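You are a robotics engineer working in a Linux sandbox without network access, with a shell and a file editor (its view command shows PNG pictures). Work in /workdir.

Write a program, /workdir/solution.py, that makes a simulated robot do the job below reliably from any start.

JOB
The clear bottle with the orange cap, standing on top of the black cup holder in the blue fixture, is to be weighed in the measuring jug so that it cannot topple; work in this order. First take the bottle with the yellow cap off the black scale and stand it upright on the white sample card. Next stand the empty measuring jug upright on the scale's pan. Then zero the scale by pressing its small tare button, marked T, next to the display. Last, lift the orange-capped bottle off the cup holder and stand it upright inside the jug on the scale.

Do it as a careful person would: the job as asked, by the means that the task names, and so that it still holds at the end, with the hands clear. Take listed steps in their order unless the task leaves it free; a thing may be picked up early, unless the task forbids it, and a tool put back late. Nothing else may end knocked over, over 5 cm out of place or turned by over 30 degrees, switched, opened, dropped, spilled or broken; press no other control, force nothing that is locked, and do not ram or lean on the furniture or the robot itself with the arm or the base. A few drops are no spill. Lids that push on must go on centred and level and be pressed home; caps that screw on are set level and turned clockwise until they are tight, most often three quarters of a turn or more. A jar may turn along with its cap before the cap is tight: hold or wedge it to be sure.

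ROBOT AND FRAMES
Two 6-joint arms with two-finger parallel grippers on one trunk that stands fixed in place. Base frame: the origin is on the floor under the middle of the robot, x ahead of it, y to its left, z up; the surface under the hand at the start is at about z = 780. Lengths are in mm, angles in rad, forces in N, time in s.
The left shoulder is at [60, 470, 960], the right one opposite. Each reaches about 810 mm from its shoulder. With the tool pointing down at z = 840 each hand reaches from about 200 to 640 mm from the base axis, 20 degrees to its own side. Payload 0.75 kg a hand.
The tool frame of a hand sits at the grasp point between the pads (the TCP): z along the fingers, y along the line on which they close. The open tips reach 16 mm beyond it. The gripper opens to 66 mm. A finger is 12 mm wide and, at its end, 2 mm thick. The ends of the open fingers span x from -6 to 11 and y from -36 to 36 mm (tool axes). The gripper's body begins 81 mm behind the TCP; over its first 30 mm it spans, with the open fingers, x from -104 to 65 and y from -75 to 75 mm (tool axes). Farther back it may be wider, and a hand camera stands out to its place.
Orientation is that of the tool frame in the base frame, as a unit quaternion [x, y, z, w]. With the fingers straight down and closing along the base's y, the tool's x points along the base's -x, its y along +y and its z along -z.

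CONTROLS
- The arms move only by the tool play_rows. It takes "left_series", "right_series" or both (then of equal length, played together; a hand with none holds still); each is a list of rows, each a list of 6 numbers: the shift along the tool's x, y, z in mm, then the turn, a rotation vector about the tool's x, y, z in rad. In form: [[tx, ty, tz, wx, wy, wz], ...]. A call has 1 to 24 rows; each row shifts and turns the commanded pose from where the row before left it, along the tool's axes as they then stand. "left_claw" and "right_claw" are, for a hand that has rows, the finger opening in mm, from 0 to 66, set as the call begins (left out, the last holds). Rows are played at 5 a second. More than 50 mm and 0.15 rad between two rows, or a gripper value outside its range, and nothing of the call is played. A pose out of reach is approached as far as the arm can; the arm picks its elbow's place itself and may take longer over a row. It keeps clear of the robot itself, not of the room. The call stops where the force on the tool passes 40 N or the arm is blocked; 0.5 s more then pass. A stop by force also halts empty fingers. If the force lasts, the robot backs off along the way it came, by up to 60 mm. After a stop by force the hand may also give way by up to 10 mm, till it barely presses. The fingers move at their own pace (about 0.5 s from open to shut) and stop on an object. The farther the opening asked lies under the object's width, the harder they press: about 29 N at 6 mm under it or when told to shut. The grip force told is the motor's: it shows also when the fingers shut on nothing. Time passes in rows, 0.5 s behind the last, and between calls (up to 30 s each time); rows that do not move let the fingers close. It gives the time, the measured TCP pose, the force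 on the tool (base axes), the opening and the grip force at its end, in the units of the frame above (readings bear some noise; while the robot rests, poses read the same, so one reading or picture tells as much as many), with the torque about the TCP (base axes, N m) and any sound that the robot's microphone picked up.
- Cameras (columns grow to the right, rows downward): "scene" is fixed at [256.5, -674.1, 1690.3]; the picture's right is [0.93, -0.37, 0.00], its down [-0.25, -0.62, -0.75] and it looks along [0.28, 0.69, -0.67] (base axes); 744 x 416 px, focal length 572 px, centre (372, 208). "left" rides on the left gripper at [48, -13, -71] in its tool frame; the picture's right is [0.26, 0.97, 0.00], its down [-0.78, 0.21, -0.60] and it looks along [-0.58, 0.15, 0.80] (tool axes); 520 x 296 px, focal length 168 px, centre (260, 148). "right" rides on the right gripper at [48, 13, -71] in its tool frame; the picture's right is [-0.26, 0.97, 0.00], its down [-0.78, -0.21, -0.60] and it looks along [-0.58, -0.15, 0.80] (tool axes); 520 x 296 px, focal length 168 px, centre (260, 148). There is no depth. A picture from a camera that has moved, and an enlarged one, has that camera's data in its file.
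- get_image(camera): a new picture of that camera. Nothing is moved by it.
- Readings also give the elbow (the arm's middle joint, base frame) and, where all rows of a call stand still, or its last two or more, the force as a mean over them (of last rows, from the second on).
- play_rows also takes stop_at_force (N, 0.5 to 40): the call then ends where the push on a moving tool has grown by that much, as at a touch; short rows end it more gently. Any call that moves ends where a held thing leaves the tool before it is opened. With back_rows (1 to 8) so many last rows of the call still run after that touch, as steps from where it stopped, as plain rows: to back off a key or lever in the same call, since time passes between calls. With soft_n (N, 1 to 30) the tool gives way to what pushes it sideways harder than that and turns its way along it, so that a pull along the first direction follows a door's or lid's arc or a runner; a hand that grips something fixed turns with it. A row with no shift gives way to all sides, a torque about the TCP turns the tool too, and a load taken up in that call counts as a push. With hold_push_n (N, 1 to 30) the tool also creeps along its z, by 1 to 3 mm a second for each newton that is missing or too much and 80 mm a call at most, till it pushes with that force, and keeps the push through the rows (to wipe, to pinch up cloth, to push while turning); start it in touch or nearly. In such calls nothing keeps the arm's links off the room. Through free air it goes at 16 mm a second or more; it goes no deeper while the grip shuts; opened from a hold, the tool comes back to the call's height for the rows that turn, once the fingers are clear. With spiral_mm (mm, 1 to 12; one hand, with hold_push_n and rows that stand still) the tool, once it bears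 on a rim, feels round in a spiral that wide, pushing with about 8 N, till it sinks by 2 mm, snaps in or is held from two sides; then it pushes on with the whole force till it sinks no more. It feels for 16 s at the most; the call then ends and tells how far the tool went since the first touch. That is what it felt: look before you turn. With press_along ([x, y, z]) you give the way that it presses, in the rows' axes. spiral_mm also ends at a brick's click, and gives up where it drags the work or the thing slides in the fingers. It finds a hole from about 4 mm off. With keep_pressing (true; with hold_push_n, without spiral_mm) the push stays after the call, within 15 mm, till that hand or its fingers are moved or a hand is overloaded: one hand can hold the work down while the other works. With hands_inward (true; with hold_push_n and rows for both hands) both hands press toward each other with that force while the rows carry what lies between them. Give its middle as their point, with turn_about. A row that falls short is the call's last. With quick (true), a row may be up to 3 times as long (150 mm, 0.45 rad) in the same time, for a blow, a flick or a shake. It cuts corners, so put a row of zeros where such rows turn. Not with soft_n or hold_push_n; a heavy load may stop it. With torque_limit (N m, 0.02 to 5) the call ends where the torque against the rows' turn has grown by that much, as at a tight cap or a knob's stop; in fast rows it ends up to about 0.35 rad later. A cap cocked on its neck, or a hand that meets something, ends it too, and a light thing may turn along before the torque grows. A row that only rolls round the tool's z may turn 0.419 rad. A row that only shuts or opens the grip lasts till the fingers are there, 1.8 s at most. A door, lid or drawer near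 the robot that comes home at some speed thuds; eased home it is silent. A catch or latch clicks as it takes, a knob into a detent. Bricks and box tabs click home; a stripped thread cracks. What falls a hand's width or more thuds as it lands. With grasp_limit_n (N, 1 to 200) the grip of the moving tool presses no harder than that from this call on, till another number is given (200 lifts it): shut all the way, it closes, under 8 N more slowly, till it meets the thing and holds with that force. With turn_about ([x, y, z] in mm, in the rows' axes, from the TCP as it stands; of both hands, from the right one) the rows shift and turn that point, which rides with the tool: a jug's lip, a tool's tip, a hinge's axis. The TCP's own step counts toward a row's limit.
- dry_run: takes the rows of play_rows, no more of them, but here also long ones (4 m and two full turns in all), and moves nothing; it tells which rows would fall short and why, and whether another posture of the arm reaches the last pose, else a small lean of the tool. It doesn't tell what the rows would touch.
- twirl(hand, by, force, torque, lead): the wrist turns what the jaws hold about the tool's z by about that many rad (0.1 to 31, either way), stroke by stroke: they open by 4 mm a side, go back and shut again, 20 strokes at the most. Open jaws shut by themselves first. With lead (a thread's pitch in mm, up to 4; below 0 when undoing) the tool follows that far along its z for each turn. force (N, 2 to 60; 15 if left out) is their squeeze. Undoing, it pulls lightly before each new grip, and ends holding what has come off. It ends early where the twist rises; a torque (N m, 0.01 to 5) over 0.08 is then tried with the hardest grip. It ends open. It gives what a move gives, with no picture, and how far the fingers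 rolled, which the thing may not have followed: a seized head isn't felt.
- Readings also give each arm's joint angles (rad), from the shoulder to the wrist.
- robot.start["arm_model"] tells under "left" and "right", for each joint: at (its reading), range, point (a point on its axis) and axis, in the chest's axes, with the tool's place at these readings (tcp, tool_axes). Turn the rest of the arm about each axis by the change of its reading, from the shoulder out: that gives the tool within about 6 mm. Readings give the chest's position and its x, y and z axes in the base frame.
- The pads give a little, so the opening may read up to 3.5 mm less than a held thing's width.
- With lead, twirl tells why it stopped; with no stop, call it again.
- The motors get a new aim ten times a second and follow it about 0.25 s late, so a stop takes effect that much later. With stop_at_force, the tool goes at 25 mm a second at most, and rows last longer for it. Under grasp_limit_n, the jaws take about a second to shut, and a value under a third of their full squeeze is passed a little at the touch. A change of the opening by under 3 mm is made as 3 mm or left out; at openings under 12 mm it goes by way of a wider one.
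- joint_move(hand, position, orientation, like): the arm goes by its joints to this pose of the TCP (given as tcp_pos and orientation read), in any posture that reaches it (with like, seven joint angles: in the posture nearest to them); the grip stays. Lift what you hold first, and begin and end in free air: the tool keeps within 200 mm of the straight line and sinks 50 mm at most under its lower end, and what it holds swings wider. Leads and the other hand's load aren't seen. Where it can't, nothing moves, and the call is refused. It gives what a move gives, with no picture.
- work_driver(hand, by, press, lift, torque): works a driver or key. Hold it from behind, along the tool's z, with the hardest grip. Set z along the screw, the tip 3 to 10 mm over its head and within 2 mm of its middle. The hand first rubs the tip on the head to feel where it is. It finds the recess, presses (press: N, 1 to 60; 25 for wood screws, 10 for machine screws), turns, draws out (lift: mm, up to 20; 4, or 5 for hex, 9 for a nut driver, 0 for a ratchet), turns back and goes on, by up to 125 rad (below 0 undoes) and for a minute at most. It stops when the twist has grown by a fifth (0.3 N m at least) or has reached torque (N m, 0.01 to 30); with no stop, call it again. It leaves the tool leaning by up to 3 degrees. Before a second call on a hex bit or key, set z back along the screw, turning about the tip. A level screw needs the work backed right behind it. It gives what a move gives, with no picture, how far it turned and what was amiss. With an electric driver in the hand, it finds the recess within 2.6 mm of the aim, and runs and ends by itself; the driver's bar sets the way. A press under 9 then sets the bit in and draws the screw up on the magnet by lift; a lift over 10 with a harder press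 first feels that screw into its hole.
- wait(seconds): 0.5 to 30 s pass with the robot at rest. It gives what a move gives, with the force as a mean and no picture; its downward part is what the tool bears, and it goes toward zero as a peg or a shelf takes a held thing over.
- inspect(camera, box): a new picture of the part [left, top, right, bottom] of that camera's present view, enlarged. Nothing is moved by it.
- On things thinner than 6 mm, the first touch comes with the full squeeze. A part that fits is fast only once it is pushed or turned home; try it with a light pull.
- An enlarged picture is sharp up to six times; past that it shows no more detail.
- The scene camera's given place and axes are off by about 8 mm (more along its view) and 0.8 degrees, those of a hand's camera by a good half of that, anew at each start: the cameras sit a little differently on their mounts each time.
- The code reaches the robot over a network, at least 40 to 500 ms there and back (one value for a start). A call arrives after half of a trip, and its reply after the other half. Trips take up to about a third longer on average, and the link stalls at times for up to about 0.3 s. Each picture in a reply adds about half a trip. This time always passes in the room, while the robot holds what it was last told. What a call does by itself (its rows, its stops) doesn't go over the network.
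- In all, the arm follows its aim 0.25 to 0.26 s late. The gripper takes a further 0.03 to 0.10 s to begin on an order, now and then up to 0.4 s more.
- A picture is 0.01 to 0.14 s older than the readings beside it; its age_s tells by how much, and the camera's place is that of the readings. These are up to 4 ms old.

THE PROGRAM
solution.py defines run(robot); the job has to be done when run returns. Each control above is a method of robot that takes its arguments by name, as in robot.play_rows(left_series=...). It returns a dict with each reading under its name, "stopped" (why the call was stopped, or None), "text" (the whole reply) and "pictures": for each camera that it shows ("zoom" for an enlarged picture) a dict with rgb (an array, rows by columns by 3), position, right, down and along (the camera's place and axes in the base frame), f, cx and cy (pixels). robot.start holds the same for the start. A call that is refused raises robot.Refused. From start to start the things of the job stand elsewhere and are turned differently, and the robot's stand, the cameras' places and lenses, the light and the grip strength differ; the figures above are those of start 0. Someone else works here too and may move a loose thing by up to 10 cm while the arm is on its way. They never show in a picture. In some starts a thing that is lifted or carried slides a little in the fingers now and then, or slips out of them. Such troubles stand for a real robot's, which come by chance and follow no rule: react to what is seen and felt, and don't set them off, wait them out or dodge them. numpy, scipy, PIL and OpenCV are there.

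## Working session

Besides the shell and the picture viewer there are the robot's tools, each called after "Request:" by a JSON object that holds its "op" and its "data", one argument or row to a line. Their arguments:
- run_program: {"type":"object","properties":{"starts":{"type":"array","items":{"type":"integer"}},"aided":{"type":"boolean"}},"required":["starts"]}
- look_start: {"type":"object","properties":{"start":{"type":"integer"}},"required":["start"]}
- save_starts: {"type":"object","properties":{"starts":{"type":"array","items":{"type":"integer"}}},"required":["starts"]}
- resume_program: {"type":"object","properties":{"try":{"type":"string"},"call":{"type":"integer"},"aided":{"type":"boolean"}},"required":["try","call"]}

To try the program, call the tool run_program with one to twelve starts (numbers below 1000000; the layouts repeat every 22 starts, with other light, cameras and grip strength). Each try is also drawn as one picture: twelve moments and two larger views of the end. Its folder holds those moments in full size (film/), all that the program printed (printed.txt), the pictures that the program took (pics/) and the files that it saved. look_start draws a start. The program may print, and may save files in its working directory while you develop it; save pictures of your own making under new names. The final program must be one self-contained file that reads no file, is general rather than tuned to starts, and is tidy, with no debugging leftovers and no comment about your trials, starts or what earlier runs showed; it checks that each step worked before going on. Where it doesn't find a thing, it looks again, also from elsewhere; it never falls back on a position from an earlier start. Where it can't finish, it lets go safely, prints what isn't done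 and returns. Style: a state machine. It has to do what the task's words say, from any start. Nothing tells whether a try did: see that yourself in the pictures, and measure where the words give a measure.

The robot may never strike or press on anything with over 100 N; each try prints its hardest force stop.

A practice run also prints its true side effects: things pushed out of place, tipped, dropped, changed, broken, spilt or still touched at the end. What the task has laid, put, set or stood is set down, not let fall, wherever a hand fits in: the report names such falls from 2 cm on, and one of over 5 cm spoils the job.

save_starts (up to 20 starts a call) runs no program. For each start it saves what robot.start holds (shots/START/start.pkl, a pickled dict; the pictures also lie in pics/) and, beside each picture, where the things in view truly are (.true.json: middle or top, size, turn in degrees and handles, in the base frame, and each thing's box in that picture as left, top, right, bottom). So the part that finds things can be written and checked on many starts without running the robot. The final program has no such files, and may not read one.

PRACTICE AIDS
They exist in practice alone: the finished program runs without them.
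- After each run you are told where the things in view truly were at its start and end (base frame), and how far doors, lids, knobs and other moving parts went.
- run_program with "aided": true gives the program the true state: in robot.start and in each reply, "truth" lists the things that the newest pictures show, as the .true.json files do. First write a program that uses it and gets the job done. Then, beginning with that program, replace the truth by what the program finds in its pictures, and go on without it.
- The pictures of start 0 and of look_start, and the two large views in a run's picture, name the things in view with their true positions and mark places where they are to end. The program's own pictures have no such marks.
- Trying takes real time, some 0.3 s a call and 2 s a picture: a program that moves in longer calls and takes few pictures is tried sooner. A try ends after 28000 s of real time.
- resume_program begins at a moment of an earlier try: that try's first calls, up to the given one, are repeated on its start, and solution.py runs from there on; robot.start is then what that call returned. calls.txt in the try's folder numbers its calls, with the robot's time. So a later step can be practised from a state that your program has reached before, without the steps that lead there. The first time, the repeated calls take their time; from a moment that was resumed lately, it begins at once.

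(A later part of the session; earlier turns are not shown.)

```bash
cd /workdir && cat src/60_plan.py src/20_kinematics.py
```

```text
# ---------------------------------------------------------------------------------- planning

# The hand as balls (x, y, z, radius) in the tool frame: fingers, body, camera and its counterpart.
FINGER_BALLS = np.array([(2.5, 33, 8, 9), (2.5, 42, -15, 17), (2.5, 52, -50, 24)])
BODY_BALLS = np.array([(0, 42, -108, 34), (0, -42, -108, 34), (48, 0, -86, 27), (-40, 0, -102, 24),
                       (-80, 0, -102, 26), (0, 0, -150, 40), (0, 0, -200, 40)])
FIXTURE_RADIUS, FIXTURE_TOP = 225.0, HOLDER_Z + 12
PLATFORM_FRONT, PLATFORM_TOP, COLUMN_RADIUS = 178.0, 835.0, 64.0
SAFE_Z, SAFE_RADIUS, EASY_REACH = 1120.0, 430.0, 520.0
ABOVE, LIFT, CLEARANCE, LEAST_ELBOW = 34.0, 40.0, 18.0, 0.5

# A hold: the stance that takes a thing, and the thing's offset and yaw in the heading's frame.
Grip = namedtuple("Grip", "kind side stance offset yaw")


def in_front(side, heading, radius, z, pitch=0.0):
    """A stance given from the shoulder; the heading counts towards the robot's middle."""
    tcp = SHOULDER[side] + radius * level(heading * (1 if side == "right" else -1))
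    return Stance(np.array([tcp[0], tcp[1], z]), pitch)


def outwards(side, point):
    return level(bearing(point[:3] - SHOULDER[side]))


def gate(side, stance):
    """The stance nearest to this one from which the arm can swing freely."""
    z = max(SAFE_Z, stance.tcp[2])
    ahead, aside, up = HAND * (turn_z(stance.turn) @ leaning(stance.pitch))[:, 2]
    wrist_height = z - up - SHOULDER[side][2]
    easy = ahead + np.sqrt(max(EASY_REACH ** 2 - aside ** 2 - wrist_height ** 2, 0))
    radius = max(min(apart(stance.tcp, SHOULDER[side]), SAFE_RADIUS, easy), 250 + 0.65 * ahead)
    x, y, _ = SHOULDER[side] + radius * outwards(side, stance.tcp)
    return stance._replace(tcp=np.array([x, y, z]))


def vantage(side, point):
    """A stance in free air from which a hand's camera looks down on a point."""
    return gate(side, Stance(point[:3] - 130 * outwards(side, point), 0.0))


def standing(kind, point, ground):
    """Where a thing's pose lies when it stands on a ground at a point."""
    return np.array([point[0], point[1], ground + kind.height])


def body(kind, pose):
    """A standing thing as upright cylinders (x, y, radius, bottom, top)."""
    foot = pose[2] - kind.height
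    if kind is JUG:
        spout, handle = in_frame([(-50, 0, 0), (85, 0, 0)], pose)
        return np.array([(*pose[:2], JUG_RIM_RADIUS + 1, foot, pose[2]),
                         (*spout[:2], 22, pose[2] - 30, pose[2]),
                         (*handle[:2], 19, foot + 30, pose[2] - 9)])
    return np.array([(*pose[:2], BOTTLE_RADIUS, foot, pose[2] - 20),
                     (*pose[:2], CAP_RADIUS, foot, pose[2] + CAP_HEIGHT / 2)])


def gap(cylinders, others):
    """The least room between two sets of upright cylinders."""
    a, b = cylinders[:, None], others[None]
    sideways = np.linalg.norm(a[..., :2] - b[..., :2], axis=-1) - a[..., 2] - b[..., 2]
    return np.maximum(sideways, np.maximum(a[..., 3] - b[..., 4], b[..., 3] - a[..., 4])).min()


def as_cylinders(centres, radii):
    return np.c_[centres[:, :2], radii, centres[:, 2] - radii, centres[:, 2] + radii]


class Planner:
    """Chooses stances and ways that the arms reach and that keep clear of everything."""

    def __init__(self, world):
        self.world = world
        self.fixture = None

    def obstacles(self, *but):
        """Upright cylinders for the fixture and for all standing things but those named."""
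        rows = [body(kind, self.world[kind]) for kind in (JUG, YELLOW, ORANGE)
                if kind in self.world and kind not in but]
        if self.fixture is not None:
            rows.append([(*self.fixture[:2], FIXTURE_RADIUS, TABLE_Z, FIXTURE_TOP)])
        return np.vstack([(0, 0, 0, -1, 0), *rows])

    def room(self, side, stance, obstacles, grip=None, opening=OPEN):
        """How clear an arm, with what it holds, stays of obstacles and of the robot's stand."""
        joints = self.world.joints(side, stance)
        if joints is None or joints[2] < LEAST_ELBOW:
            return -np.inf
        arm = self.world.posture(side, joints)
        fingers = FINGER_BALLS - (0, (OPEN - opening) / 2, 0, 0)
        balls = np.vstack([fingers, fingers * (1, -1, 1, 1), BODY_BALLS])
        hand = as_cylinders(arm.tcp + balls[:, :3] @ arm.axes.T, balls[:, 3])
        if grip:
            hand = np.vstack([hand, body(grip.kind, self.carried(grip, stance))])
        stand = np.array([(*SHOULDER[side][:2], COLUMN_RADIUS, 0, 1000),
                          (PLATFORM_FRONT - 1e5, 0, 1e5, 0, PLATFORM_TOP)])
        forearm = as_cylinders(np.linspace(arm.wrist, arm.elbow, 5), np.full(5, 40))
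        return min(gap(hand, np.vstack([obstacles, stand])), gap(forearm, obstacles))

    def room_along(self, side, stances, obstacles, grip=None):
        least = np.inf
        for a, b in zip(stances, stances[1:]):
            for share in np.linspace(0, 1, int(a.distance(b) / 30) + 2):
                least = min(least, self.room(side, a.towards(b, share), obstacles, grip))
                if least < 0:
                    return least
        return least

    def raised(self, side, stance, by):
        """The stance lifted: straight up, but also drawn in a little at a long reach."""
        joints = self.world.joints(side, stance)
        inwards = 0.4 * np.clip(by, 0, 70) if joints is not None and joints[2] < 1.0 else 0.0
        return stance.shifted(by * UP - inwards * outwards(side, stance.tcp))

    def hover(self, side, stance):
        """Where the hand waits before it goes to a stance, and has that place in view."""
        over = self.raised(side, stance, ABOVE)
        for back in (55, 25, 0):
            hover = over.shifted(-back * self.world.axes(side, stance)[:, 2])
            if self.world.joints(side, hover) is not None:
                break
        return hover

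    def way_in(self, side, stance):
        hover = self.hover(side, stance)
        return [gate(side, hover), hover, self.raised(side, stance, ABOVE), stance]

    def stance_for(self, side, point, offset, pitch, turn, bank=0.0):
        """The stance at which the point lies at an offset, in the heading's frame, from the TCP."""
        stance = Stance(point[:3], pitch, turn, bank)
        for _ in range(5):
            heading = self.world.heading(side, stance)
            stance = stance._replace(tcp=point[:3] - turn_z(heading) @ offset)
        return stance

    def carried(self, grip, stance):
        """The pose of a held thing."""
        heading = self.world.heading(grip.side, stance)
        return np.append(stance.tcp + turn_z(heading) @ grip.offset, heading + grip.yaw)

    def holding(self, grip, point, turn):
        """The stance that holds a thing at a point."""
        _, pitch, _, bank = grip.stance
        return self.stance_for(grip.side, point, grip.offset, pitch, turn, bank)

    def grip(self, kind, side, pitch, turn=0.0, flank=0):
        """A bottle is taken by its cap, the jug by its wall on the hand's left or right flank."""
        pose = self.world[kind]
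        bank = -flank * deg(3.5)
        axes = leaning(pitch, bank)
        if kind is JUG:
            offset = axes @ PAD + (0, -flank * (JUG_RIM_RADIUS - 1.5), 13)
        else:
            offset = axes @ (PAD + (0, 0, 3))
        stance = self.stance_for(side, pose, offset, pitch, turn, bank)
        return Grip(kind, side, stance, offset, pose[3] - self.world.heading(side, stance))

    def regrip(self, grip):
        """The same hold on the thing as it now stands."""
        stance = grip.stance
        return self.grip(grip.kind, grip.side, stance.pitch, stance.turn, -np.sign(stance.bank))

    def grips(self, kind):
        """The holds on a thing that can be reached, with what speaks against each."""
        if kind is JUG:
            turns = deg(np.arange(-90, 91, 15))
            choices = itertools.product(SIDES, deg([0, 15, 30, 42]), turns, (-1, 1))
        else:
            choices = itertools.product(SIDES, deg([30, 45, 60, 70, 78, 84, 90]))
        obstacles = self.obstacles(kind)
        for choice in choices:
            grip = self.grip(kind, *choice)
            if kind is not JUG or self.on_plain_wall(grip):
                cost = self.cost(grip.side, grip.stance, obstacles)
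                if cost < np.inf:
                    yield cost, grip

    @staticmethod
    def on_plain_wall(grip, margin=0.0):
        """Whether the fingers keep clear of the jug's handle and spout."""
        return deg(42) - margin < abs(wrap(grip.yaw - bearing(-grip.offset))) < deg(125) + margin

    def cost(self, side, stance, obstacles, grip=None):
        """What speaks against working in a stance: little room, a long reach or an odd posture."""
        stances = [stance, self.raised(side, stance, ABOVE), self.hover(side, stance)]
        room = min(self.room(side, each, obstacles, held)
                   for each, held in zip(stances, (grip, grip, None)))
        if room < 4:
            return np.inf
        elbow = min(self.world.joints(side, each)[2] for each in stances)
        return (4 * max(0, 40 - room) + 350 * max(0, 1.1 - elbow) + 40 * stance.pitch
                + 15 * abs(stance.turn))

    def handle_misfit(self, yaw):
        """How far the jug's handle or spout would reach into the way of the later steps."""
        pan = self.world.pan()
        from_hand = abs(wrap(yaw - bearing(SHOULDER["right"] - pan)))
        from_button = abs(wrap(yaw - bearing(in_frame(BUTTON_ON_SCALE, self.world[SCALE]) - pan)))
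        return max(abs(from_hand - deg(95)) - deg(30), deg(85) - from_button, 0)

    def set_downs(self, grip, point):
        """The stances that stand a held thing at a point, the best first, with their costs."""
        obstacles = self.obstacles(grip.kind, *([JUG] if grip.kind is ORANGE else []))
        options = []
        for turn in deg(np.arange(-135, 136, 15)) if grip.kind is JUG else [0.0]:
            stance = self.holding(grip, point, turn)
            awkward = self.handle_misfit(self.carried(grip, stance)[3]) if grip.kind is JUG else 0
            if awkward < deg(15) or apart(point, self.world.pan()) > 30:
                cost = (self.cost(grip.side, stance, obstacles, grip) + 300 * awkward
                        + 10 * abs(turn - grip.stance.turn))
                if cost < np.inf:
                    options.append((cost, stance))
        return sorted(options, key=lambda option: option[0])

    def route(self, grip, start, end):
        """The lowest and shortest way for a held thing from over one stance to over another."""
        obstacles = self.obstacles(grip.kind)
        foot_to_tcp = grip.kind.height - grip.offset[2]
        lowest = max(PAN_Z, end.tcp[2] - foot_to_tcp) + LIFT
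        aside = np.cross(UP, end.tcp - start.tcp) / max(apart(start.tcp, end.tcp), 1)
        best = (4, None)
        for foot, detour in sorted(itertools.product((lowest, 880, 965, 1010, 1065),
                                                     (0, -70, 70, -140, 140, -210, 210)),
                                   key=lambda way: 2 * way[0] + abs(way[1])):
            if foot < lowest:
                continue
            first, last = (self.raised(grip.side, each, foot + foot_to_tcp - each.tcp[2])
                           for each in (start, end))
            way = [first, first.towards(last, 0.5).shifted(detour * aside), last]
            if detour and not inside(CLEAR_AREA, way[1].tcp):
                continue
            room = self.room_along(grip.side, way, obstacles, grip)
            best = max(best, (room, way if detour else way[::2]), key=lambda option: option[0])
            if room > CLEARANCE:
                break
        return best[1]

    def transfer(self, kind, point):
        """The best hold by which one arm can take a thing to a point, or None."""
        options = [(cost + more, grip, end) for cost, grip in self.grips(kind)
                   for more, end in self.set_downs(grip, point)[:1]]
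        obstacles = self.obstacles(kind)
        for _, grip, end in sorted(options, key=lambda option: option[0])[:12]:
            if (self.room_along(grip.side, self.way_in(grip.side, grip.stance), obstacles) > 4
                    and self.route(grip, grip.stance, end)):
                return grip
        return None

    def stopovers(self, kind):
        """Free places on the table that both arms reach, the handiest first."""
        points = [standing(kind, point, TABLE_Z) for point in grid(CLEAR_AREA, 40, 40)
                  if all(self.world.ground(np.r_[point, 0] + 85 * level(angle)) == TABLE_Z
                         for angle in deg(np.arange(0, 360, 30)))]
        points = [point for point in points if apart(point, self.world[kind]) > 60
                  and gap(body(kind, np.append(point, 0)), self.obstacles(kind)) > 50]
        return sorted(points, key=lambda point: max(apart(point, at) for at in SHOULDER.values()))

    def button_presses(self):
        """The ways to put a corner of the shut fingers on the tare button, the best first."""
        obstacles, options = self.obstacles(), []
        for pitch, turn in itertools.product(deg([0, 12, 24, 36]), deg(np.arange(-135, 136, 15))):
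            stance = self.on_button(pitch, turn)
            room = min(self.room("right", stance, obstacles, opening=SHUT),
                       self.room("right", stance.shifted(2 * ABOVE * UP), obstacles))
            if room > 2:
                straight = max(0, 0.2 - abs(self.world.joints("right", stance)[4]))
                cost = 4 * max(0, 35 - room) + 300 * straight + 15 * abs(turn) - 10 * pitch
                options.append((cost, pitch, turn))
        return [option[1:] for option in sorted(options)]

    def on_button(self, pitch, turn):
        button = in_frame(BUTTON_ON_SCALE, self.world[SCALE])
        tip = leaning(pitch) @ (7.0 if pitch else PAD[0], 0, 15.5)
        return self.stance_for("right", button, tip, pitch, turn)

    def parks(self, side, eye):
        """Stances out of the way, first those that hide least from the scene camera."""
        points = [self.world[kind][:3] for kind in KINDS if kind in self.world] * 12
        points += list(itertools.product((300, 420, 600, 750), range(-400, 401, 100), (850,)))
        sights = np.array(points) - eye
        sights /= np.linalg.norm(sights, axis=1, keepdims=True)

        def hidden(stance):
            arm = self.world.posture(side, self.world.joints(side, stance))
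            hand = np.linspace(arm.wrist, arm.tcp - 60 * arm.axes[:, 2], 3)
            balls = np.vstack([np.linspace(SHOULDER[side], arm.elbow, 5),
                               np.linspace(arm.elbow, arm.wrist, 5), hand]) - eye
            off = np.linalg.norm(np.cross(balls[:, None], sights[None]), axis=-1)
            return np.clip((np.r_[[75] * 10, [130] * 3][:, None] - off) / 40, 0, 1).max(0).sum()

        places = ((-25, 240), (-25, 330), (0, 240), (0, 330), (-50, 240), (-70, 240),
                  (15, 240), (15, 330))
        return sorted((in_front(side, deg(heading), radius, SAFE_Z) for heading, radius in places),
                      key=hidden)


# -------------------------------------------------------------------------------- kinematics

SIDES = ("left", "right")
SHOULDER = {"left": np.array([60.0, 470.0, 960.0]), "right": np.array([60.0, -470.0, 960.0])}
JOINT_SIGNS = {"left": np.array([-1, 1, 1, -1, 1, -1]), "right": np.ones(6)}
UPPER_ARM, FOREARM, HAND, ELBOW_OFFSET = 305.9, 300.0, 199.7, 0.196
JOINT_RANGE = np.array([[-2.6, -1.7, 0.34, -1.9, -1.7, -2.75], [2.6, 1.15, 2.9, 1.9, 2.1, 2.75]])

Posture = namedtuple("Posture", "elbow wrist tcp axes")


class Stance(namedtuple("Stance", "tcp pitch turn bank", defaults=(0.0, 0.0))):
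    """A true pose of a hand. The fingers lean by pitch from straight down towards the heading,
    which is the direction from the shoulder plus turn, and by bank to the left of it."""

    def shifted(self, by):
        return self._replace(tcp=self.tcp + by)

    def towards(self, other, share):
        return Stance(*(a + share * (b - a) for a, b in zip(self, other)))

    def distance(self, other):
        turning = max(abs(a - b) for a, b in zip(self[1:], other[1:]))
        return max(np.linalg.norm(other.tcp - self.tcp), 200 * turning)


def leaning(pitch, bank=0.0):
    """The tool's axes in the frame of its heading."""
    return turn_x(bank) @ turn_y(np.pi - pitch)


def forward(side, joints):
    waist = turn_z(joints[0])
    fore = waist @ turn_y(joints[1] + joints[2])
    axes = fore @ turn_z(joints[3]) @ turn_y(joints[4]) @ turn_z(joints[5])
    elbow = SHOULDER[side] + UPPER_ARM * (waist @ turn_y(joints[1] + ELBOW_OFFSET))[:, 2]
    wrist = elbow + FOREARM * fore[:, 2]
    return Posture(elbow, wrist, wrist + HAND * axes[:, 2], axes)


def inverse(side, tcp, axes):
    """The joint angles for a pose. The forearm rolls only if the fingers leave the arm's plane."""
    wrist = tcp - HAND * axes[:, 2] - SHOULDER[side]
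    cosine = (wrist @ wrist - UPPER_ARM ** 2 - FOREARM ** 2) / (2 * UPPER_ARM * FOREARM)
    bend = np.arccos(np.clip(cosine, -1, 1))
    lean = (np.arctan2(np.hypot(wrist[0], wrist[1]), wrist[2])
            - np.arctan2(FOREARM * np.sin(bend), UPPER_ARM + FOREARM * np.cos(bend)))
    rest = (turn_z(bearing(wrist)) @ turn_y(lean + bend)).T @ axes
    roll = bearing(rest[:, 2]) if abs(rest[1, 2]) > 1e-6 else 0.0
    rest = turn_z(roll).T @ rest
    return np.array([bearing(wrist), lean - ELBOW_OFFSET, bend + ELBOW_OFFSET, roll,
                     np.arctan2(rest[0, 2], rest[2, 2]), np.arctan2(rest[1, 0], rest[1, 1])])
```

```bash
cd /workdir && cat src/30_world.py && cat w/hook.py && cat w/build.sh && cat w/dev.py
```

```text
# ------------------------------------------------------------------- what is known of the room

# A camera as the readings give it: "scene" in the base frame, that of a hand in its tool frame.
Camera = namedtuple("Camera", "name joints place axes")
Sighting = namedtuple("Sighting", "camera spot local weights")

# What may be off, and by how much as a rule: the scene camera's axes and place,
# and for each arm its place, its joint angles and the axes of its camera.
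ARM_DOUBT = [5.0] * 3 + [0.012] * 3 + [0.04] * 3 + [0.005] * 3
DOUBT = np.array([0.009] * 3 + [6.0, 6.0, 10.0] + ARM_DOUBT + ARM_DOUBT)
ERRORS_OF = {"scene": slice(0, 6), "left": slice(6, 18), "right": slice(18, 30)}


class World:
    """Where the things are, and how far the cameras and arms lie from their readings.

    Each stay of a thing in one place is a spot. Spots and errors are fitted to all sightings.
    """

    def __init__(self):
        self.errors = np.zeros(len(DOUBT))
        self.spots, self.heights, self.sightings = np.zeros((0, 3)), [], []
        self.spot_of, self.yaw_of = {}, {}

    def __contains__(self, kind):
        return kind in self.spot_of

    def __getitem__(self, kind):
        if kind not in self:
            raise Setback(f"{kind.name} has not been found")
        return np.append(self.spots[self.spot_of[kind]], self.yaw_of[kind])

    def put(self, kind, pose):
        """Begin a new stay of a thing, of which only the height is taken as sure."""
        self.spot_of[kind], self.yaw_of[kind] = len(self.spots), pose[3]
        self.spots = np.vstack([self.spots, pose[:3]])
        self.heights.append(pose[2])

    def forget(self, kind):
        self.spot_of.pop(kind, None)

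    def seen_by(self, name, kind=None):
        """How often a camera has seen anything, or a thing in its present place."""
        return sum(kind is None or sighting.spot == self.spot_of[kind]
                   for sighting in self.sightings if sighting.camera.name == name)

    def pan(self):
        return in_frame(PAN_ON_SCALE, self[SCALE])

    def ground(self, point):
        """The height of what lies under a point."""
        for kind, size, middle, z in ((SCALE, SCALE_SIZE, SCALE_MIDDLE, PAN_Z),
                                      (CARD, CARD_SIZE, 0, CARD_Z)):
            if kind in self:
                local = (point[:3] - self[kind][:3]) @ turn_z(self[kind][3]) - (middle, 0, 0)
                if (np.abs(local[:2]) < np.divide(size, 2)).all():
                    return z
        return TABLE_Z

    def posture(self, side, joints, errors=None):
        """Where an arm truly is when its joints read so."""
        own = (self.errors if errors is None else errors)[ERRORS_OF[side]]
        *points, axes = forward(side, joints + own[3:9])
        return Posture(*(point + own[:3] for point in points), axes)

    def heading(self, side, stance):
        return bearing(stance.tcp - self.errors[ERRORS_OF[side]][:3] - SHOULDER[side]) + stance.turn

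    def axes(self, side, stance):
        return turn_z(self.heading(side, stance)) @ leaning(stance.pitch, stance.bank)

    def joints(self, side, stance):
        """What an arm's joints read when it truly has this stance, or None if it can't."""
        own = self.errors[ERRORS_OF[side]]
        joints = inverse(side, stance.tcp - own[:3], self.axes(side, stance))
        straight_and_rolled = abs(joints[4]) < 0.35 and abs(joints[3]) > 1e-3
        if straight_and_rolled or (joints != np.clip(joints, *JOINT_RANGE)).any():
            return None
        return joints - own[3:9]

    def locate(self, camera, errors=None):
        """The true place and axes of a camera."""
        own = (self.errors if errors is None else errors)[ERRORS_OF[camera.name]]
        if camera.name == "scene":
            return camera.place + camera.axes @ own[3:], camera.axes @ turn_by(own[:3])
        posture = self.posture(camera.name, camera.joints, errors)
        axes = posture.axes @ turn_by(own[9:])
        return posture.tcp + axes @ camera.place, axes @ camera.axes

    def sight(self, kind, camera, view, pose):
        """Note that a view shows a thing at this pose."""
        local = view.local(pose[:3])
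        distance, pixel = np.linalg.norm(local), 1 / view.pixels_per_mm(pose[:3])
        sideways = np.hypot(0.7, 0.5 * pixel + (0 if camera.name == "scene" else 0.003 * distance))
        lengthways = 1 + distance * (0.012 + 0.7 * pixel / kind.fine.size)
        along = local / distance
        across = unit(np.cross(along, (0, 1, 0)))
        weights = np.array([across / sideways, np.cross(along, across) / sideways,
                            along / lengthways])
        self.sightings.append(Sighting(camera, self.spot_of[kind], local, weights))

    def misfits(self, state):
        """How far the sightings, the errors and the heights lie from what is to be expected."""
        errors, spots = state[:len(DOUBT)] * DOUBT, state[len(DOUBT):].reshape(-1, 3)
        rows, last = [], None
        for camera, spot, local, weights in self.sightings:
            if camera is not last:
                last, (place, axes) = camera, self.locate(camera, errors)
            rows.append(weights @ ((spots[spot] - place) @ axes - local))
        return np.concatenate([*rows, state[:len(DOUBT)], (spots[:, 2] - self.heights) / 0.7,
                               (spots - self.spots)[:, :2].ravel() / 200])

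    def solve(self):
        """Gauss-Newton steps that trust a sighting the less, the worse it agrees with the rest."""
        for kind in self.spot_of.keys() & {YELLOW, JUG}:
            self.heights[self.spot_of[kind]] = self.ground(self[kind]) + kind.height
        state = np.concatenate([self.errors / DOUBT, self.spots.ravel()])
        count = 3 * len(self.sightings)
        for _ in range(2):
            misfits, slopes = self.misfits(state), approx_fprime(state, self.misfits, 1e-4)
            trust = np.ones(len(misfits))
            for _ in range(8):
                step = np.linalg.solve(slopes.T * trust @ slopes, -slopes.T @ (trust * misfits))
                left = (misfits + slopes @ step)[:count].reshape(-1, 3)
                trust[:count] = np.repeat(1 / (1 + (left ** 2).sum(1) / 9), 3)
            state = state + step
        self.errors, self.spots = state[:len(DOUBT)] * DOUBT, state[len(DOUBT):].reshape(-1, 3)


# DEV HOOK
import pickle as _pk, time as _time, traceback as _tb, builtins as _bi
np.set_printoptions(precision=1, suppress=True, linewidth=220)
_S = dict(t=0, truth={}, n=0, pic=0)
def say(*a): open('log.txt', 'a').write(' '.join(str(x) for x in a) + '\n')
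def print(*a): say('PRINT', *a); _bi.print(*a)
_N = {YELLOW: 'Y', ORANGE: 'O', JUG: 'J', CARD: 'C', SCALE: 'S'}
_TN = {'spare bottle with the yellow cap': 'Y', 'plastic bottle': 'O', 'measuring jug': 'J', 'test card': 'C', 'bench scale pan': 'S'}
class _Proxy:
    def __init__(s, r): s.r = r; s.start = r.start; s.Refused = r.Refused
    def __getattr__(s, n):
        def f(**k):
            _S['n'] += 1
            o = getattr(s.r, n)(**k)
            _S['t'] = o.get('time', _S['t'])
            if o.get('stopped') or any('out of reach' in x for x in o): say('  STOPPED', n, o.get('stopped'), [(x, o[x]) for x in o if 'out of reach' in x], [(o[h + '_joint angles'], o[h + '_force'], o[h + '_grip_width']) for h in SIDES if h == k.get('hand') or h + '_series' in k])
            for h in SIDES:
                if h == k.get('hand') or h + '_series' in k: _S['F'] = max(_S.get('F', 0), np.linalg.norm(o[h + '_force']))
            for x in o:
                if 'sound' in x or 'hear' in x: say('  SOUND', _S['t'], x, o[x])
            for t in o.get('truth', []):
                if t['name'] in _TN and (t['name'] != 'test card' or 'top' in t):
                    k = _TN[t['name']]; v = np.r_[t.get('centre', t.get('top')), t.get('yaw', 0), t.get('tilt', 0), t.get('foot_top_z', [0])[0]]
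                    if k not in _S['truth'] or abs(v - _S['truth'][k]).max() > 1.5:
                        _S['truth'][k] = v; say('      truth', k, v.tolist(), {a: b for a, b in t.items() if a not in ('name', 'centre', 'top', 'yaw', 'tilt', 'foot_top_z', 'size', 'box', 'handles')} or '')
            j = _S.get('job')
            if j and j.holding and 'truth' in o and j.grip.side + '_joint angles' in o:
                h = j.grip.side; k = _N[j.grip.kind]
                P = j.world.posture(h, np.delete(o[h + '_joint angles'], 2) * JOINT_SIGNS[h])
                for t in o['truth']:
                    if _TN.get(t['name']) == k:
                        hd = np.arctan2(-P.axes[0, 1], P.axes[1, 1])
                        v = np.r_[(t['centre'] - P.tcp) @ turn_z(hd), t.get('tilt', 0), o[h + '_grip_width']]
                        if _S.get('ih') is None or abs(v - _S['ih']).max() > 2.5:
                            _S['ih'] = v; say('      inhand', k, v.round().astype(int).tolist(), 'tcp', P.tcp.round().tolist(), 't', _S['t'], 'c', _S['n'], 'gf', o[h + '_grasp_force'])
            elif j and not j.holding: _S['ih'] = None
            return o
        return f
def _wrap(cls, name, after=None, before=None):
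    old = getattr(cls, name)
    def new(s, *a, **k):
        if before: before(s, *a, **k)
        r = old(s, *a, **k)
        if after: after(s, r, *a, **k)
        return r
    new.__name__ = name; setattr(cls, name, new)
_wrap(Job, '__init__', after=lambda s, r, *a: _S.update(job=s))
def _st(s): return f'{s.tcp.round().tolist()} p{np.degrees(s.pitch):.0f} t{np.degrees(s.turn):.0f}'
for _n in ('survey', 'calibrate', 'search', 'approach', 'pick_up', 'lift', 'carry', 'put_down', 'aim', 'tare', 'review', 'recover', 'give_up', 'put_back'):
    _wrap(Job, _n, before=lambda s, n=_n: say(f'== {n} {_N.get(s.step and s.step.kind, "-")} t={_S["t"]:.0f} call={_S["n"]} cpu={_time.process_time():.0f}', 'stopover' if s.stopover is not None else ''))
_wrap(Job, 'release', before=lambda s, *a: say(f' - release t={_S["t"]:.0f} call={_S["n"]}'))
_wrap(Arm, 'glide', after=lambda s, r, st, *a, **k: say('   glide', s.side[0], _st(st), 'miss', s.miss(), 'w', s.width, 'c', _S['n'], 'q3', round(s.joints[2], 2), 'F', round(_S.pop('F', 0))))
_wrap(Arm, 'touch_down', after=lambda s, r, *a, **k: say('   touch', s.side[0], _st(s.stance), 'miss', s.miss(), 'w', s.width, 'c', _S['n'], 'F', round(_S.pop('F', 0))))
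_wrap(Arm, 'jump', after=lambda s, r, st: say('   jump', s.side[0], _st(st), 'miss', s.miss()))
_wrap(Arm, 'claw', after=lambda s, r, o: say('   claw', o, s.width, 'miss', s.miss()))
_wrap(Arm, 'relax', after=lambda s, r: say('   relax', _st(s.stance), 'miss', s.miss()))
_wrap(World, 'put', after=lambda s, r, k, p: say('    put', _N[k], p * [1, 1, 1, 57.3]))
def _best(s, r, view, fits):
    top = sorted(fits, key=lambda f: -f[1])[:1]
    if top: _S.setdefault('b', []).append(f'{_N[s]}{"h" if view.size[0] < 600 else "z" if view.f > 620 else "s"}{"+" if r is not None else "-"}{top[0][1]:.2f}/{s.shown(view, top[0][0]):.1f}')
_wrap(Kind, 'best', after=_best)
def _look(s, r, arm=None, kinds=None):
    w = s.world
    m = w.misfits(np.r_[w.errors / DOUBT, w.spots.ravel()])[:3 * len(w.sightings)].reshape(-1, 3)
    names = {v: _N[k] for k, v in w.spot_of.items()}
    say('  look', arm and arm.side, 'c', _S['n'], 'seen', ''.join(_N[k] for k in KINDS if k in r), ' '.join(_S.pop('b', [])))
    say('    new', ' '.join(f'{g.camera.name[0]}{names.get(g.spot, "?")}{x.round(1).tolist()}' for g, x in list(zip(w.sightings, m))[_S.get('ns', 0):]), 'rms', m.std(0).round(2).tolist())
    _S['ns'] = len(w.sightings)
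    say('    at', ' '.join(f'{_N[k]}{(w[k] * [1, 1, 1, 57.3]).round().astype(int).tolist()}' for k in KINDS if k in w))
    if arm: e = w.errors[ERRORS_OF[arm.side]]; say('    err', e[:3], np.degrees(e[3:]), 'mount', s.mount_shift.get(arm.side), round(s.mount_score[arm.side], 2))
    _pk.dump((w.errors, w.spots, w.heights, [(tuple(g.camera), *g[1:]) for g in w.sightings]), open('world.pkl', 'wb'))
_wrap(Eyes, 'look', after=_look)
def _take(s, r, arm=None, box=None):
    v = r[1]
    _pk.dump(dict(jpg=cv2.imencode('.png', v.rgb)[1], free=cv2.imencode('.png', v.free.astype('u1'))[1], f=v.f, centre=v.centre, place=v.place, axes=v.axes, things={_N[k]: s.world[k] for k in KINDS if k in s.world}, truth=dict(_S['truth']), exp=_S.get('exp') if _S['job'].holding else None), open(f'v{_S["n"]:03d}_{r[0].name}{"_z" if box else ""}.pkl', 'wb'))
_wrap(Eyes, 'take', after=_take)
_ink = reads_zero
def reads_zero(ink):
    cv2.imwrite(f'ink{_S["n"]:03d}.png', ink.astype('u1') * 255); r = _ink(ink); say('  zero?', r); return r
_run = run
def run(robot):
    try: _run(_Proxy(robot))
    except Exception: print(_tb.format_exc())
    say('end t', _S['t'], 'calls', _S['n'], 'cpu', _time.process_time())
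#!/bin/sh
cd /workdir; cat src/*.py > solution.py; [ "$1" = dev ] && cat w/hook.py >> solution.py; python3 -c "import ast;ast.parse(open('solution.py').read())" && wc -l solution.py
import glob,pickle,json,sys,time
for f in sorted(glob.glob('/workdir/src/*.py')): exec(compile(open(f).read(),f,'exec'))
from PIL import Image
np.set_printoptions(precision=1,suppress=True,linewidth=200)
def raw(p): return View(p,np.array(p['position']),np.c_[p['right'],p['down'],p['along']])
def shot(i):
    s=pickle.load(open(f'/workdir/shots/{i}/start.pkl','rb'))
    T={}
    for c in ('left','right','scene'):
        for t in json.load(open(f'/workdir/shots/{i}/pics/000_{c}.true.json'))['things']: T[t['name']]=t
    return s,poses(T)
def poses(T):
    J=T['measuring jug'];a=deg(J['yaw']);P=T['bench scale pan'];b=deg(P['yaw']+90);C=T['test card']
    return dict(jug=np.r_[(np.array(J['centre'])-14.5*level(a))[:2],J['foot_top_z'][0]+JUG_HEIGHT,a],scale=np.r_[np.array(P['top'])-104*level(b),b],card=np.r_[C['top'],deg(C['yaw'])],
      yellow=np.r_[T['spare bottle with the yellow cap']['centre'][:2],T['spare bottle with the yellow cap']['foot_top_z'][0]+CAP_ABOVE_FOOT,0],orange=np.r_[T['plastic bottle']['centre'][:2],T['plastic bottle']['foot_top_z'][0]+CAP_ABOVE_FOOT,0])
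def draw(v,o,pose,im=None,col=(255,0,0),k=1):
    im=cv2.resize(v.rgb,None,fx=k,fy=k,interpolation=cv2.INTER_CUBIC) if im is None else im
    for e in v.project(o.placed([pose],v.place))[0]:
        m=(e.mean(0)+.5)*k-.5
        if abs(m).max()<1e4: cv2.circle(im,tuple(int(round(x)) for x in m),0 if k==1 else 1,col,-1)
    return im
def sheet(ims,n,f='/workdir/w/a.png'):
    h=max(i.shape[0] for i in ims);w=max(i.shape[1] for i in ims)
    M=np.zeros((h*((len(ims)+n-1)//n),w*n,3),'u1')
    for k,i in enumerate(ims): M[k//n*h:k//n*h+i.shape[0],k%n*w:k%n*w+i.shape[1]]=i
    Image.fromarray(M).save(f)
def load(f):
    d=pickle.load(open(f if f.startswith('/') else '/workdir/runs/'+f,'rb'))
    v=View(dict(rgb=cv2.imdecode(d['jpg'],1),f=d['f'],cx=d['centre'][0]+.5,cy=d['centre'][1]+.5),d['place'],d['axes'])
    v.free=cv2.imdecode(d['free'],0).astype(np.float32); v.d=d
    return v
def crop(im,c,h,w,k=1):
    im=np.pad(im,((h*k,h*k),(w*k,w*k),(0,0)));x,y=(np.clip(c,0,520)*k).astype(int)
    return im[y+h*k//2:y+h*k*3//2,x+w*k//2:x+w*k*3//2]
```

```bash
cd /workdir && ls runs | tail -30 && ls runs/026_start189 | head -80 && grep -n "above" runs/026_start*/log.txt | head -50
```

```text
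024_start176
024_start177
024_start178
024_start179
024_start180
024_start181
024_start182
024_start183
025_start184
025_start185
025_start186
025_start187
025_start188
025_start189
025_start190
025_start191
025_start192
025_start193
025_start194
025_start195
026_start167
026_start169
026_start170
026_start178
026_start188
026_start189
026_start196
026_start197
026_start198
026_start199
calls.txt
film
film.png
ink156.png
log.txt
pics
printed.txt
solution.py
v003_scene.pkl
v004_scene_z.pkl
v005_scene_z.pkl
v006_scene_z.pkl
v007_scene_z.pkl
v008_scene_z.pkl
v009_left.pkl
v013_scene.pkl
v014_left.pkl
v017_scene.pkl
v018_left.pkl
v021_scene.pkl
v022_left.pkl
v025_right.pkl
v028_scene.pkl
v029_right.pkl
v032_scene.pkl
v033_right.pkl
v036_scene.pkl
v037_right.pkl
v042_scene.pkl
v043_scene_z.pkl
v044_left.pkl
v046_scene.pkl
v047_left.pkl
v060_scene.pkl
v075_scene.pkl
v076_scene_z.pkl
v077_left.pkl
v081_scene.pkl
v082_left.pkl
v084_scene.pkl
v085_left.pkl
v095_scene.pkl
v112_scene.pkl
v113_scene_z.pkl
v114_left.pkl
v120_scene.pkl
v121_right.pkl
v129_scene.pkl
v130_right.pkl
v153_scene.pkl
v154_right.pkl
v155_right.pkl
v156_right_z.pkl
v162_scene.pkl
v163_right.pkl
v176_scene.pkl
v177_right.pkl
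v200_scene.pkl
v225_scene.pkl
v226_scene_z.pkl
v227_right.pkl
v231_scene.pkl
world.pkl
runs/026_start167/log.txt:68:  above Y 43 left False
runs/026_start167/log.txt:126:  above J 85 left True
runs/026_start167/log.txt:221:  above O 173 right True
runs/026_start169/log.txt:69:  above Y 46 left False
runs/026_start169/log.txt:128:  above J 86 left False
runs/026_start169/log.txt:234:  above O 183 right True
runs/026_start170/log.txt:69:  above Y 44 left True
runs/026_start170/log.txt:125:  above J 80 left True
runs/026_start170/log.txt:216:  above O 162 right True
runs/026_start178/log.txt:68:  above Y 55 left False
runs/026_start178/log.txt:145:  above J 113 right True
runs/026_start178/log.txt:242:  above O 193 right True
runs/026_start188/log.txt:68:  above Y 53 left True
runs/026_start188/log.txt:134:  above J 111 right True
runs/026_start188/log.txt:234:  above O 200 right False
runs/026_start189/log.txt:68:  above Y 47 left False
runs/026_start189/log.txt:126:  above J 85 left False
runs/026_start189/log.txt:224:  above O 177 right True
runs/026_start196/log.txt:69:  above Y 52 left False
runs/026_start196/log.txt:130:  above J 100 right True
runs/026_start196/log.txt:236:  above O 194 right True
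runs/026_start197/log.txt:69:  above Y 45 left False
runs/026_start197/log.txt:123:  above J 80 left True
runs/026_start197/log.txt:222:  above O 175 right True
runs/026_start198/log.txt:69:  above Y 44 left False
runs/026_start198/log.txt:131:  above J 85 left True
runs/026_start198/log.txt:146:  above J 94 left True
runs/026_start198/log.txt:240:  above O 176 right True
runs/026_start199/log.txt:70:  above Y 52 left False
runs/026_start199/log.txt:141:  above J 105 left True
runs/026_start199/log.txt:235:  above O 187 right True
```

```bash
cd /workdir && cat src/10_vision.py
```

```text
# ---------------------------------------------------------------------------------- pictures

def disc(diameter):
    return cv2.getStructuringElement(cv2.MORPH_ELLIPSE, (diameter, diameter))


class View:
    """A picture together with the place and axes (right, down, along) of its camera."""

    def __init__(self, picture, place, axes):
        self.rgb = np.ascontiguousarray(picture["rgb"], np.uint8)
        self.size = np.array(self.rgb.shape[1::-1])
        self.f = picture["f"]
        self.centre = np.array([picture["cx"], picture["cy"]]) - 0.5
        self.place, self.axes = place, axes
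        self.free = np.ones(self.rgb.shape[:2], np.float32)
        self._edges = {}

    def local(self, points):
        return (points - self.place) @ self.axes

    def project(self, points):
        local = self.local(points)
        return self.centre + self.f * local[..., :2] / np.maximum(local[..., 2:], 1.0)

    def pixels_per_mm(self, point):
        return self.f / max(self.local(point)[2], 30.0)

    def hide(self, corners):
        """Leave out the part of the picture that a body with these corners covers."""
        hull = cv2.convexHull(np.clip(self.project(corners), -5000, 5000).astype(np.int32))
        cv2.fillConvexPoly(self.free, hull, 0.0)
        cv2.polylines(self.free, [hull], True, 0.0, 7)
        self._edges = {}

    def sample(self, image, points):
        """The values of an image of this view where the points (rows, columns, 3) show."""
        pixels = np.clip(self.project(points), -10, 10000).astype(np.float32)
        return cv2.remap(image, pixels, None, cv2.INTER_LINEAR)

    def shows(self, points):
        """The share of the points that lies in the picture and not behind the fingers."""
        return float(self.sample(self.free, np.reshape(points, (1, -1, 3))).mean())

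    def median(self, image, points):
        """The usual value of an image at those of the points that show."""
        values = self.sample(image, points[None])[self.sample(self.free, points[None]) > 0.5]
        return float(np.median(values)) if len(values) else 0.0

    def tones(self, hues=None):
        """The picture on a log scale or, given a range of hues, how strongly it has those."""
        image = self.rgb.astype(np.float32)
        if hues is None:
            return np.log(image + 16)
        hue, saturation, value = cv2.split(cv2.cvtColor(image, cv2.COLOR_RGB2HSV))
        in_range = np.clip(np.minimum(hue - hues[0], hues[1] - hue) / 3 + 0.5, 0, 1)
        pale = np.interp(value, (238, 250), (0.33, 0.1))    # overexposure bleaches a colour
        strength = in_range * np.maximum((saturation - pale) * value - 3, 0) / 40
        # Fill in highlights and grooves, and make up for the pale pixels round the edge.
        filled = cv2.morphologyEx(strength, cv2.MORPH_CLOSE, disc(11))
        return (filled + cv2.dilate(filled, disc(3)))[..., None] / 2

    def edges(self, hues, blur):
        """Edge directions as doubled-angle vectors whose length hardly depends on contrast."""
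        blur = 0 if blur < 0.7 else min(round(2 * np.log2(blur)), 8) + 2
        if (hues, 0) not in self._edges:
            image = cv2.GaussianBlur(self.tones(hues), (0, 0), 0.8)
            gx, gy = (np.atleast_3d(cv2.Sobel(image, -1, k, 1 - k)) for k in (1, 0))
            power = (gx * gx + gy * gy).sum(2)
            faint = 3 * np.median(power) + (0.003 if hues is None else 0.1)
            weight = self.free / (cv2.GaussianBlur(power, (0, 0), 2.0) + faint)
            field = np.dstack([(gx * gx - gy * gy).sum(2), 2 * (gx * gy).sum(2)])
            self._edges[hues, 0] = (field * weight[..., None]).astype(np.float32)
        if (hues, blur) not in self._edges:
            self._edges[hues, blur] = cv2.GaussianBlur(self._edges[hues, 0], (0, 0),
                                                       2 ** (blur / 2 - 1))
        return self._edges[hues, blur]


class Outline:
    """The edges of a thing as short strokes. Strokes that face the camera turn with the view."""

    def __init__(self, strokes, facing=(), hues=None, turning=True):
        self.strokes = np.concatenate([*strokes, *facing]).astype(np.float32)
        self.facing = np.arange(len(self.strokes)) >= sum(map(len, strokes))
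        self.hues, self.turning = hues, turning and bool(strokes)
        self.size = float(np.linalg.norm(self.strokes[..., :2], axis=-1).mean())

    def placed(self, poses, eye):
        """The strokes' ends for poses (x, y, z, yaw), as (pose, stroke, end, xyz)."""
        poses = np.asarray(poses, np.float32)
        towards = np.arctan2(eye[1] - poses[:, 1], eye[0] - poses[:, 0]).astype(np.float32)
        yaw = np.where(self.facing, towards[:, None], poses[:, 3:4])[..., None]
        c, s, (x, y, z) = np.cos(yaw), np.sin(yaw), np.moveaxis(self.strokes, -1, 0)
        turned = np.stack(np.broadcast_arrays(c * x - s * y, s * x + c * y, z), -1)
        return turned + poses[:, None, None, :3]

    def match(self, view, poses, blur=0):
        """How well the picture's edges follow the strokes, for each pose."""
        scores = []
        for first in range(0, len(poses), 2000):
            ends = view.project(self.placed(poses[first:first + 2000], view.place))
            middle = np.clip((ends[:, :, 0] + ends[:, :, 1]) / 2, -10, 10000).astype(np.float32)
            dx, dy = np.moveaxis(ends[:, :, 1] - ends[:, :, 0], -1, 0)
            seen = cv2.remap(view.edges(self.hues, blur), middle, None, cv2.INTER_LINEAR)
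            along = seen[..., 0] * (dy * dy - dx * dx) - seen[..., 1] * 2 * dx * dy
            scores.append((along / (dx * dx + dy * dy + 1e-9)).mean(1))
        return np.concatenate(scores)

    def refine(self, view, pose, step, loose=False):
        """Climb to the best pose nearby, at its height or (loose) also at another distance."""
        pose = np.array(pose, float)
        scale = view.pixels_per_mm(pose[:3])
        moves = np.eye(4)[:2]
        if loose:
            sight = pose[:3] - view.place
            across = unit(np.cross(sight, view.axes[:, 1]))
            moves = np.c_[[across, unit(np.cross(sight, across)), 0.7 * sight / self.size],
                          np.zeros(3)]
        if self.turning:
            moves = np.vstack([moves, [0, 0, 0, 1.2 / self.size]])
        pattern = np.array(list(itertools.product((0, -1, 1), repeat=len(moves)))) @ moves
        while step * scale > 0.1:
            for _ in range(4):
                best = self.match(view, pose + step * pattern, step * scale).argmax()
                pose = pose + step * pattern[best]
                if best == 0:
                    break
            step *= 0.6
        return pose, float(self.match(view, pose[None])[0])

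    def search(self, view, area, z, yaws, step, count):
        """The most promising poses on a grid over an area at height z."""
        xs, ys = (np.arange(low, high + step, step) for low, high in area)
        poses = np.stack(np.meshgrid(xs, ys, [z], yaws, indexing="ij"), -1).reshape(-1, 4)
        blur = 0.6 * step * view.pixels_per_mm(poses.mean(0)[:3])
        scores = self.match(view, poses, blur).reshape(len(xs), len(ys), -1)
        peaks = np.flatnonzero(scores == maximum_filter(scores, (5, 5, 3), mode="wrap"))
        return poses[peaks[np.argsort(-scores.ravel()[peaks])[:count]]]


def line(points, spacing):
    """Strokes along a chain of points."""
    points = np.asarray(points, float)
    run = np.r_[0, np.cumsum(np.linalg.norm(np.diff(points, axis=0), axis=1))]
    count = max(round(run[-1] / spacing), 1)
    at = (np.arange(count)[:, None] + [0.4, 0.6]) * run[-1] / count
    return np.stack([np.interp(at, run, points[:, k]) for k in range(3)], -1)


def arc(radius, z, start=0, end=360, centre=(0, 0)):
    angles = deg(np.linspace(start, end, 73))
    return np.c_[centre[0] + radius * np.cos(angles), centre[1] + radius * np.sin(angles),
                 np.full(len(angles), float(z))]


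def rectangle(length, width, x=0.0, corner=0.0):
    signs = ((1, 1), (-1, 1), (-1, -1), (1, -1))
    points = np.vstack([arc(corner, 0, 90 * k, 90 * k + 90,
                            (x + sx * (length / 2 - corner), sy * (width / 2 - corner)))
                        for k, (sx, sy) in enumerate(signs)])
    return np.vstack([points, points[:1]])


def jug_rim():
    from_spout = np.abs(np.linspace(-180, 180, 73))
    return arc(JUG_RIM_RADIUS + 12.4 * np.exp(-(from_spout / 19.5) ** 2), 0)


def jug_handle():
    arm = [[(62, y, -13.5), (86, y, -13.5), (93.5, y, -19.5)] for y in (-10.3, 10.3)]
    bar = [[(96.5 + x, y, -33), (93.8 + x, y, -108)]
           for x, y in ((0, -10.3), (0, 10.3), (-4.5, 0), (4.5, 0))]
    return [line(edge, 3) for edge in arm] + [line(edge, 12) for edge in bar]


def flanks(top_radius, top, foot_radius, foot, spacing):
    """The two sides and the near half of the foot of an upright round body."""
    sides = [[(1, s * top_radius, top), (1, s * foot_radius, foot)] for s in (-1, 1)]
    return [line(edge, spacing) for edge in sides + [arc(foot_radius, foot, -90, 90)]]


def cap_outline(hues, spacing):
    top = CAP_HEIGHT / 2
    return Outline([], [line(arc(CAP_RADIUS, top), spacing)]
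                   + flanks(CAP_RADIUS, top, CAP_RADIUS, -top, spacing), hues)
```

```bash
cd /workdir && sed -n 120,150p runs/026_start198/log.txt | cut -c1-220; echo; sed -n 150,205p runs/026_start189/log.txt | cut -c1-200 | grep -v "^    \(new\|at\|err\)"
```

```text
  look left c 81 seen SJYO Cs-1.45/1.0 Sh-0.75/0.9 Ch-0.87/1.0 Jh+0.77/0.7 Yh+0.62/0.7
    new lJ[-0.0, -0.4, -0.1] lY[-0.1, -0.7, 0.9] rms [0.21, 0.29, 0.42]
    at S[296, 40, 798, 0] C[630, 192, 782, 225] J[394, 367, 925, 108] Y[627, 189, 966, 0] O[744, -278, 1199, 0]
    err [-0.7 -0.6 -0.3] [-0.1  0.2 -0.2  0.6 -0.7 -1.8 -0.2 -0.1 -0. ] mount [ 9.5 -5.2 -5.4] 2.07
== pick_up J t=111 call=81 cpu=28 
      truth J [344.0, 460.0, 852.0, 107.0, 0.0, 780.0] 
   glide l [342.0, 344.0, 947.0] p15 t-45 miss [ 0.2  1.2 -0.6] w 66.0 c 82 q3 2.23 F 7
    put J [350.1 443.1 925.2 108.5]
  look None c 84 seen J Js+1.63/1.0 Jz+1.24/1.0
    new sJ[-0.0, 0.0, -0.3] rms [0.21, 0.28, 0.41]
    at S[296, 40, 798, 0] C[630, 193, 782, 225] J[350, 443, 925, 109] Y[627, 189, 966, 0] O[744, -279, 1199, 0]
  above J 85 left True
   glide l [334.0, 356.0, 1000.0] p15 t-45 miss [ 0.5 -1.4  3.1] w 66.0 c 86 q3 2.13 F 10
== approach J t=120 call=86 cpu=29 
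   glide l [334.0, 356.0, 1120.0] p15 t-45 miss [ 0.1  2.  -1.1] w 66.0 c 87 q3 1.75 F 13
   jump l [324.0, 430.0, 1120.0] p15 t-60 miss [-0.7 -1.   0.3]
   glide l [289.0, 435.0, 1000.0] p15 t-60 miss [0.5 0.5 1.5] w 66.0 c 89 q3 2.28 F 14
  look left c 91 seen SJYO Cs-1.45/1.0 Sh+1.56/1.0 Ch-1.10/1.0 Jh+0.78/0.7 Yh+1.11/1.0
    new lS[-0.4, 0.2, -0.4] lJ[-0.0, -0.2, -0.1] lY[-0.4, -0.3, 0.4] rms [0.23, 0.26, 0.41]
    at S[296, 40, 798, 0] C[630, 192, 782, 225] J[350, 443, 925, 109] Y[627, 189, 966, 0] O[744, -279, 1200, 0]
    err [-0.9 -0.5 -0.3] [-0.1  0.3 -0.3  0.5 -0.8 -1.9 -0.3 -0.  -0. ] mount [ 9.5 -5.2 -5.4] 2.07
== pick_up J t=128 call=91 cpu=32 
   glide l [297.0, 422.0, 947.0] p15 t-60 miss [-0.7 -0.9 -0.6] w 66.0 c 92 q3 2.4 F 8
  look None c 93 seen J 
    new  rms [0.23, 0.26, 0.41]
    at S[296, 40, 798, 0] C[630, 192, 782, 225] J[350, 443, 925, 109] Y[627, 189, 966, 0] O[744, -279, 1200, 0]
  above J 94 left True
   glide l [297.0, 422.0, 925.0] p15 t-60 miss [-0.5  0.7 -0.2] w 66.0 c 95 q3 2.45 F 8
   glide l [297.0, 422.0, 913.0] p15 t-60 miss [0.3 1.1 0.5] w 66.0 c 96 q3 2.47 F 9
      truth J [348.0, 453.0, 855.0, 99.0, 3.0, 779.0] 
      inhand J [-12, 59, -56, 3, 3] tcp [296.0, 423.0, 911.0] t 138.2 c 97 gf 33.3

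   glide l [352.0, -41.0, 959.0] p30 t0 miss [-1.  -0.1 -1.7] w 3.5 c 96 q3 1.25 F 7
      truth J [410.0, -33.0, 890.0, -67.0, 4.0, 813.0] 
   glide l [352.0, -41.0, 945.0] p30 t0 miss [-0.5  0.4 -0.5] w 3.5 c 97 q3 1.29 F 7
 - release t=170 call=97
      truth J [412.0, -35.0, 891.0, -67.0, 4.0, 814.0] 
      truth J [411.0, -32.0, 885.0, -67.0, 4.0, 808.0] 
      truth J [411.0, -31.0, 881.0, -67.0, 4.0, 803.0] 
      truth J [411.0, -31.0, 877.0, -67.0, 4.0, 800.0] 
      truth J [411.0, -31.0, 874.0, -67.0, 4.0, 797.0] 
      truth J [411.0, -33.0, 874.0, -67.0, 5.0, 796.0] 
   touch l [352.0, -41.0, 921.0] p30 t0 miss [ 0.8 -1.5  7.3] w 3.5 c 105 F 22
   relax [352.0, -43.0, 929.0] p30 t0 miss [ 0.3 -0.   0.1]
    put J [400.8 -12.  943.2 301.9]
      truth J [407.0, -33.0, 870.0, -63.0, 0.0, 798.0] 
   claw 5.5 5.5 miss [0. 0. 0.]
   claw 10.5 10.5 miss [0. 0. 0.]
   claw 66.0 65.5 miss [-0.5 -0.3 -0. ]
   glide l [352.0, -43.0, 963.0] p30 t0 miss [ 2.6 -0.8 -3.9] w 65.5 c 110 q3 1.22 F 11
   glide l [336.0, -20.0, 1010.0] p30 t0 miss [1.9 0.8 2.1] w 65.5 c 111 q3 1.28 F 21
  look left c 114 seen SCJYO Js+1.77/1.0 Jz+1.29/1.0 Sh-0.39/1.0 Jh+0.94/0.9 Oh-0.43/0.7
== aim - t=189 call=114 cpu=31 
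   glide l [271.0, 95.0, 1120.0] p30 t0 miss [-2.   0.2  5. ] w 65.5 c 115 q3 1.53 F 16
   jump l [214.0, 654.0, 1120.0] p0 t0 miss [-1.2 -2.7  1.1]
   jump r [278.0, -99.0, 1120.0] p36 t0 miss [1.3 0.2 1. ]
   glide r [295.0, -70.0, 997.0] p36 t0 miss [-0.7  0.9  1. ] w 65.9 c 119 q3 1.9 F 16
  look right c 121 seen SCJYO Sh-0.62/0.9 Ch-0.90/0.0 Jh+0.89/0.9 Yh+1.00/1.0
   glide r [295.0, -70.0, 981.0] p36 t0 miss [ 1.   0.2 -0.2] w 65.9 c 122 q3 1.92 F 7
   glide r [295.0, -70.0, 965.0] p36 t0 miss [-0.5 -0.3 -0.3] w 65.9 c 123 q3 1.96 F 7
   glide r [295.0, -70.0, 949.0] p36 t0 miss [-0.3 -0.6 -0.9] w 65.9 c 124 q3 1.99 F 7
   glide r [295.0, -70.0, 933.0] p36 t0 miss [ 1.4 -0.5 -1.4] w 65.9 c 125 q3 2.01 F 5
   glide r [295.0, -70.0, 917.0] p36 t0 miss [0.9 0.3 2.3] w 65.9 c 126 q3 2.03 F 6
   glide r [295.0, -70.0, 901.0] p36 t0 miss [-1.1 -1.4 -0.9] w 65.9 c 127 q3 2.05 F 5
   glide r [295.0, -70.0, 886.0] p36 t0 miss [-0.3  1.6  0.8] w 65.9 c 128 q3 2.06 F 7
  look right c 130 seen SCJYO Sh+1.46/0.9 Ch-0.80/0.0 Jh-0.62/0.0 Yh-0.13/1.0
== tare - t=219 call=130 cpu=35 
   claw 0.0 0.0 miss [-2.5  0.   0.9]
   glide r [296.0, -69.0, 843.0] p36 t0 miss [ 1.  -0.8  0. ] w 0.0 c 133 q3 2.08 F 7
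   glide r [296.0, -69.0, 827.0] p36 t0 miss [ 1.3 -0.9 -0.2] w 0.0 c 135 q3 2.09 F 7
   glide r [296.0, -69.0, 827.0] p36 t0 miss [ 0.4 -2.6 -2.4] w 0.0 c 136 q3 2.09 F 4
  SOUND 230.0 heard click
   glide r [296.0, -69.0, 827.0] p36 t0 miss [0.9 0.9 0.2] w 0.0 c 137 q3 2.08 F 9
   touch r [296.0, -69.0, 811.0] p36 t0 miss [ 2.6  4.5 11.4] w 0.0 c 145 F 18
   relax [298.0, -64.0, 823.0] p36 t0 miss [0.3 0.5 0.5]
   glide r [296.0, -69.0, 885.0] p36 t0 miss [-2.5  0.8 -3.7] w 0.0 c 149 q3 2.06 F 10
   glide r [278.0, -99.0, 1120.0] p36 t0 miss [-1.6 -1.6  2. ] w 0.0 c 150 q3 1.68 F 9
   jump r [233.0, -137.0, 1120.0] p0 t0 miss [0.4 0.8 1.8]
   claw 66.0 65.9 miss [-0.7  1.3  0.8]
```

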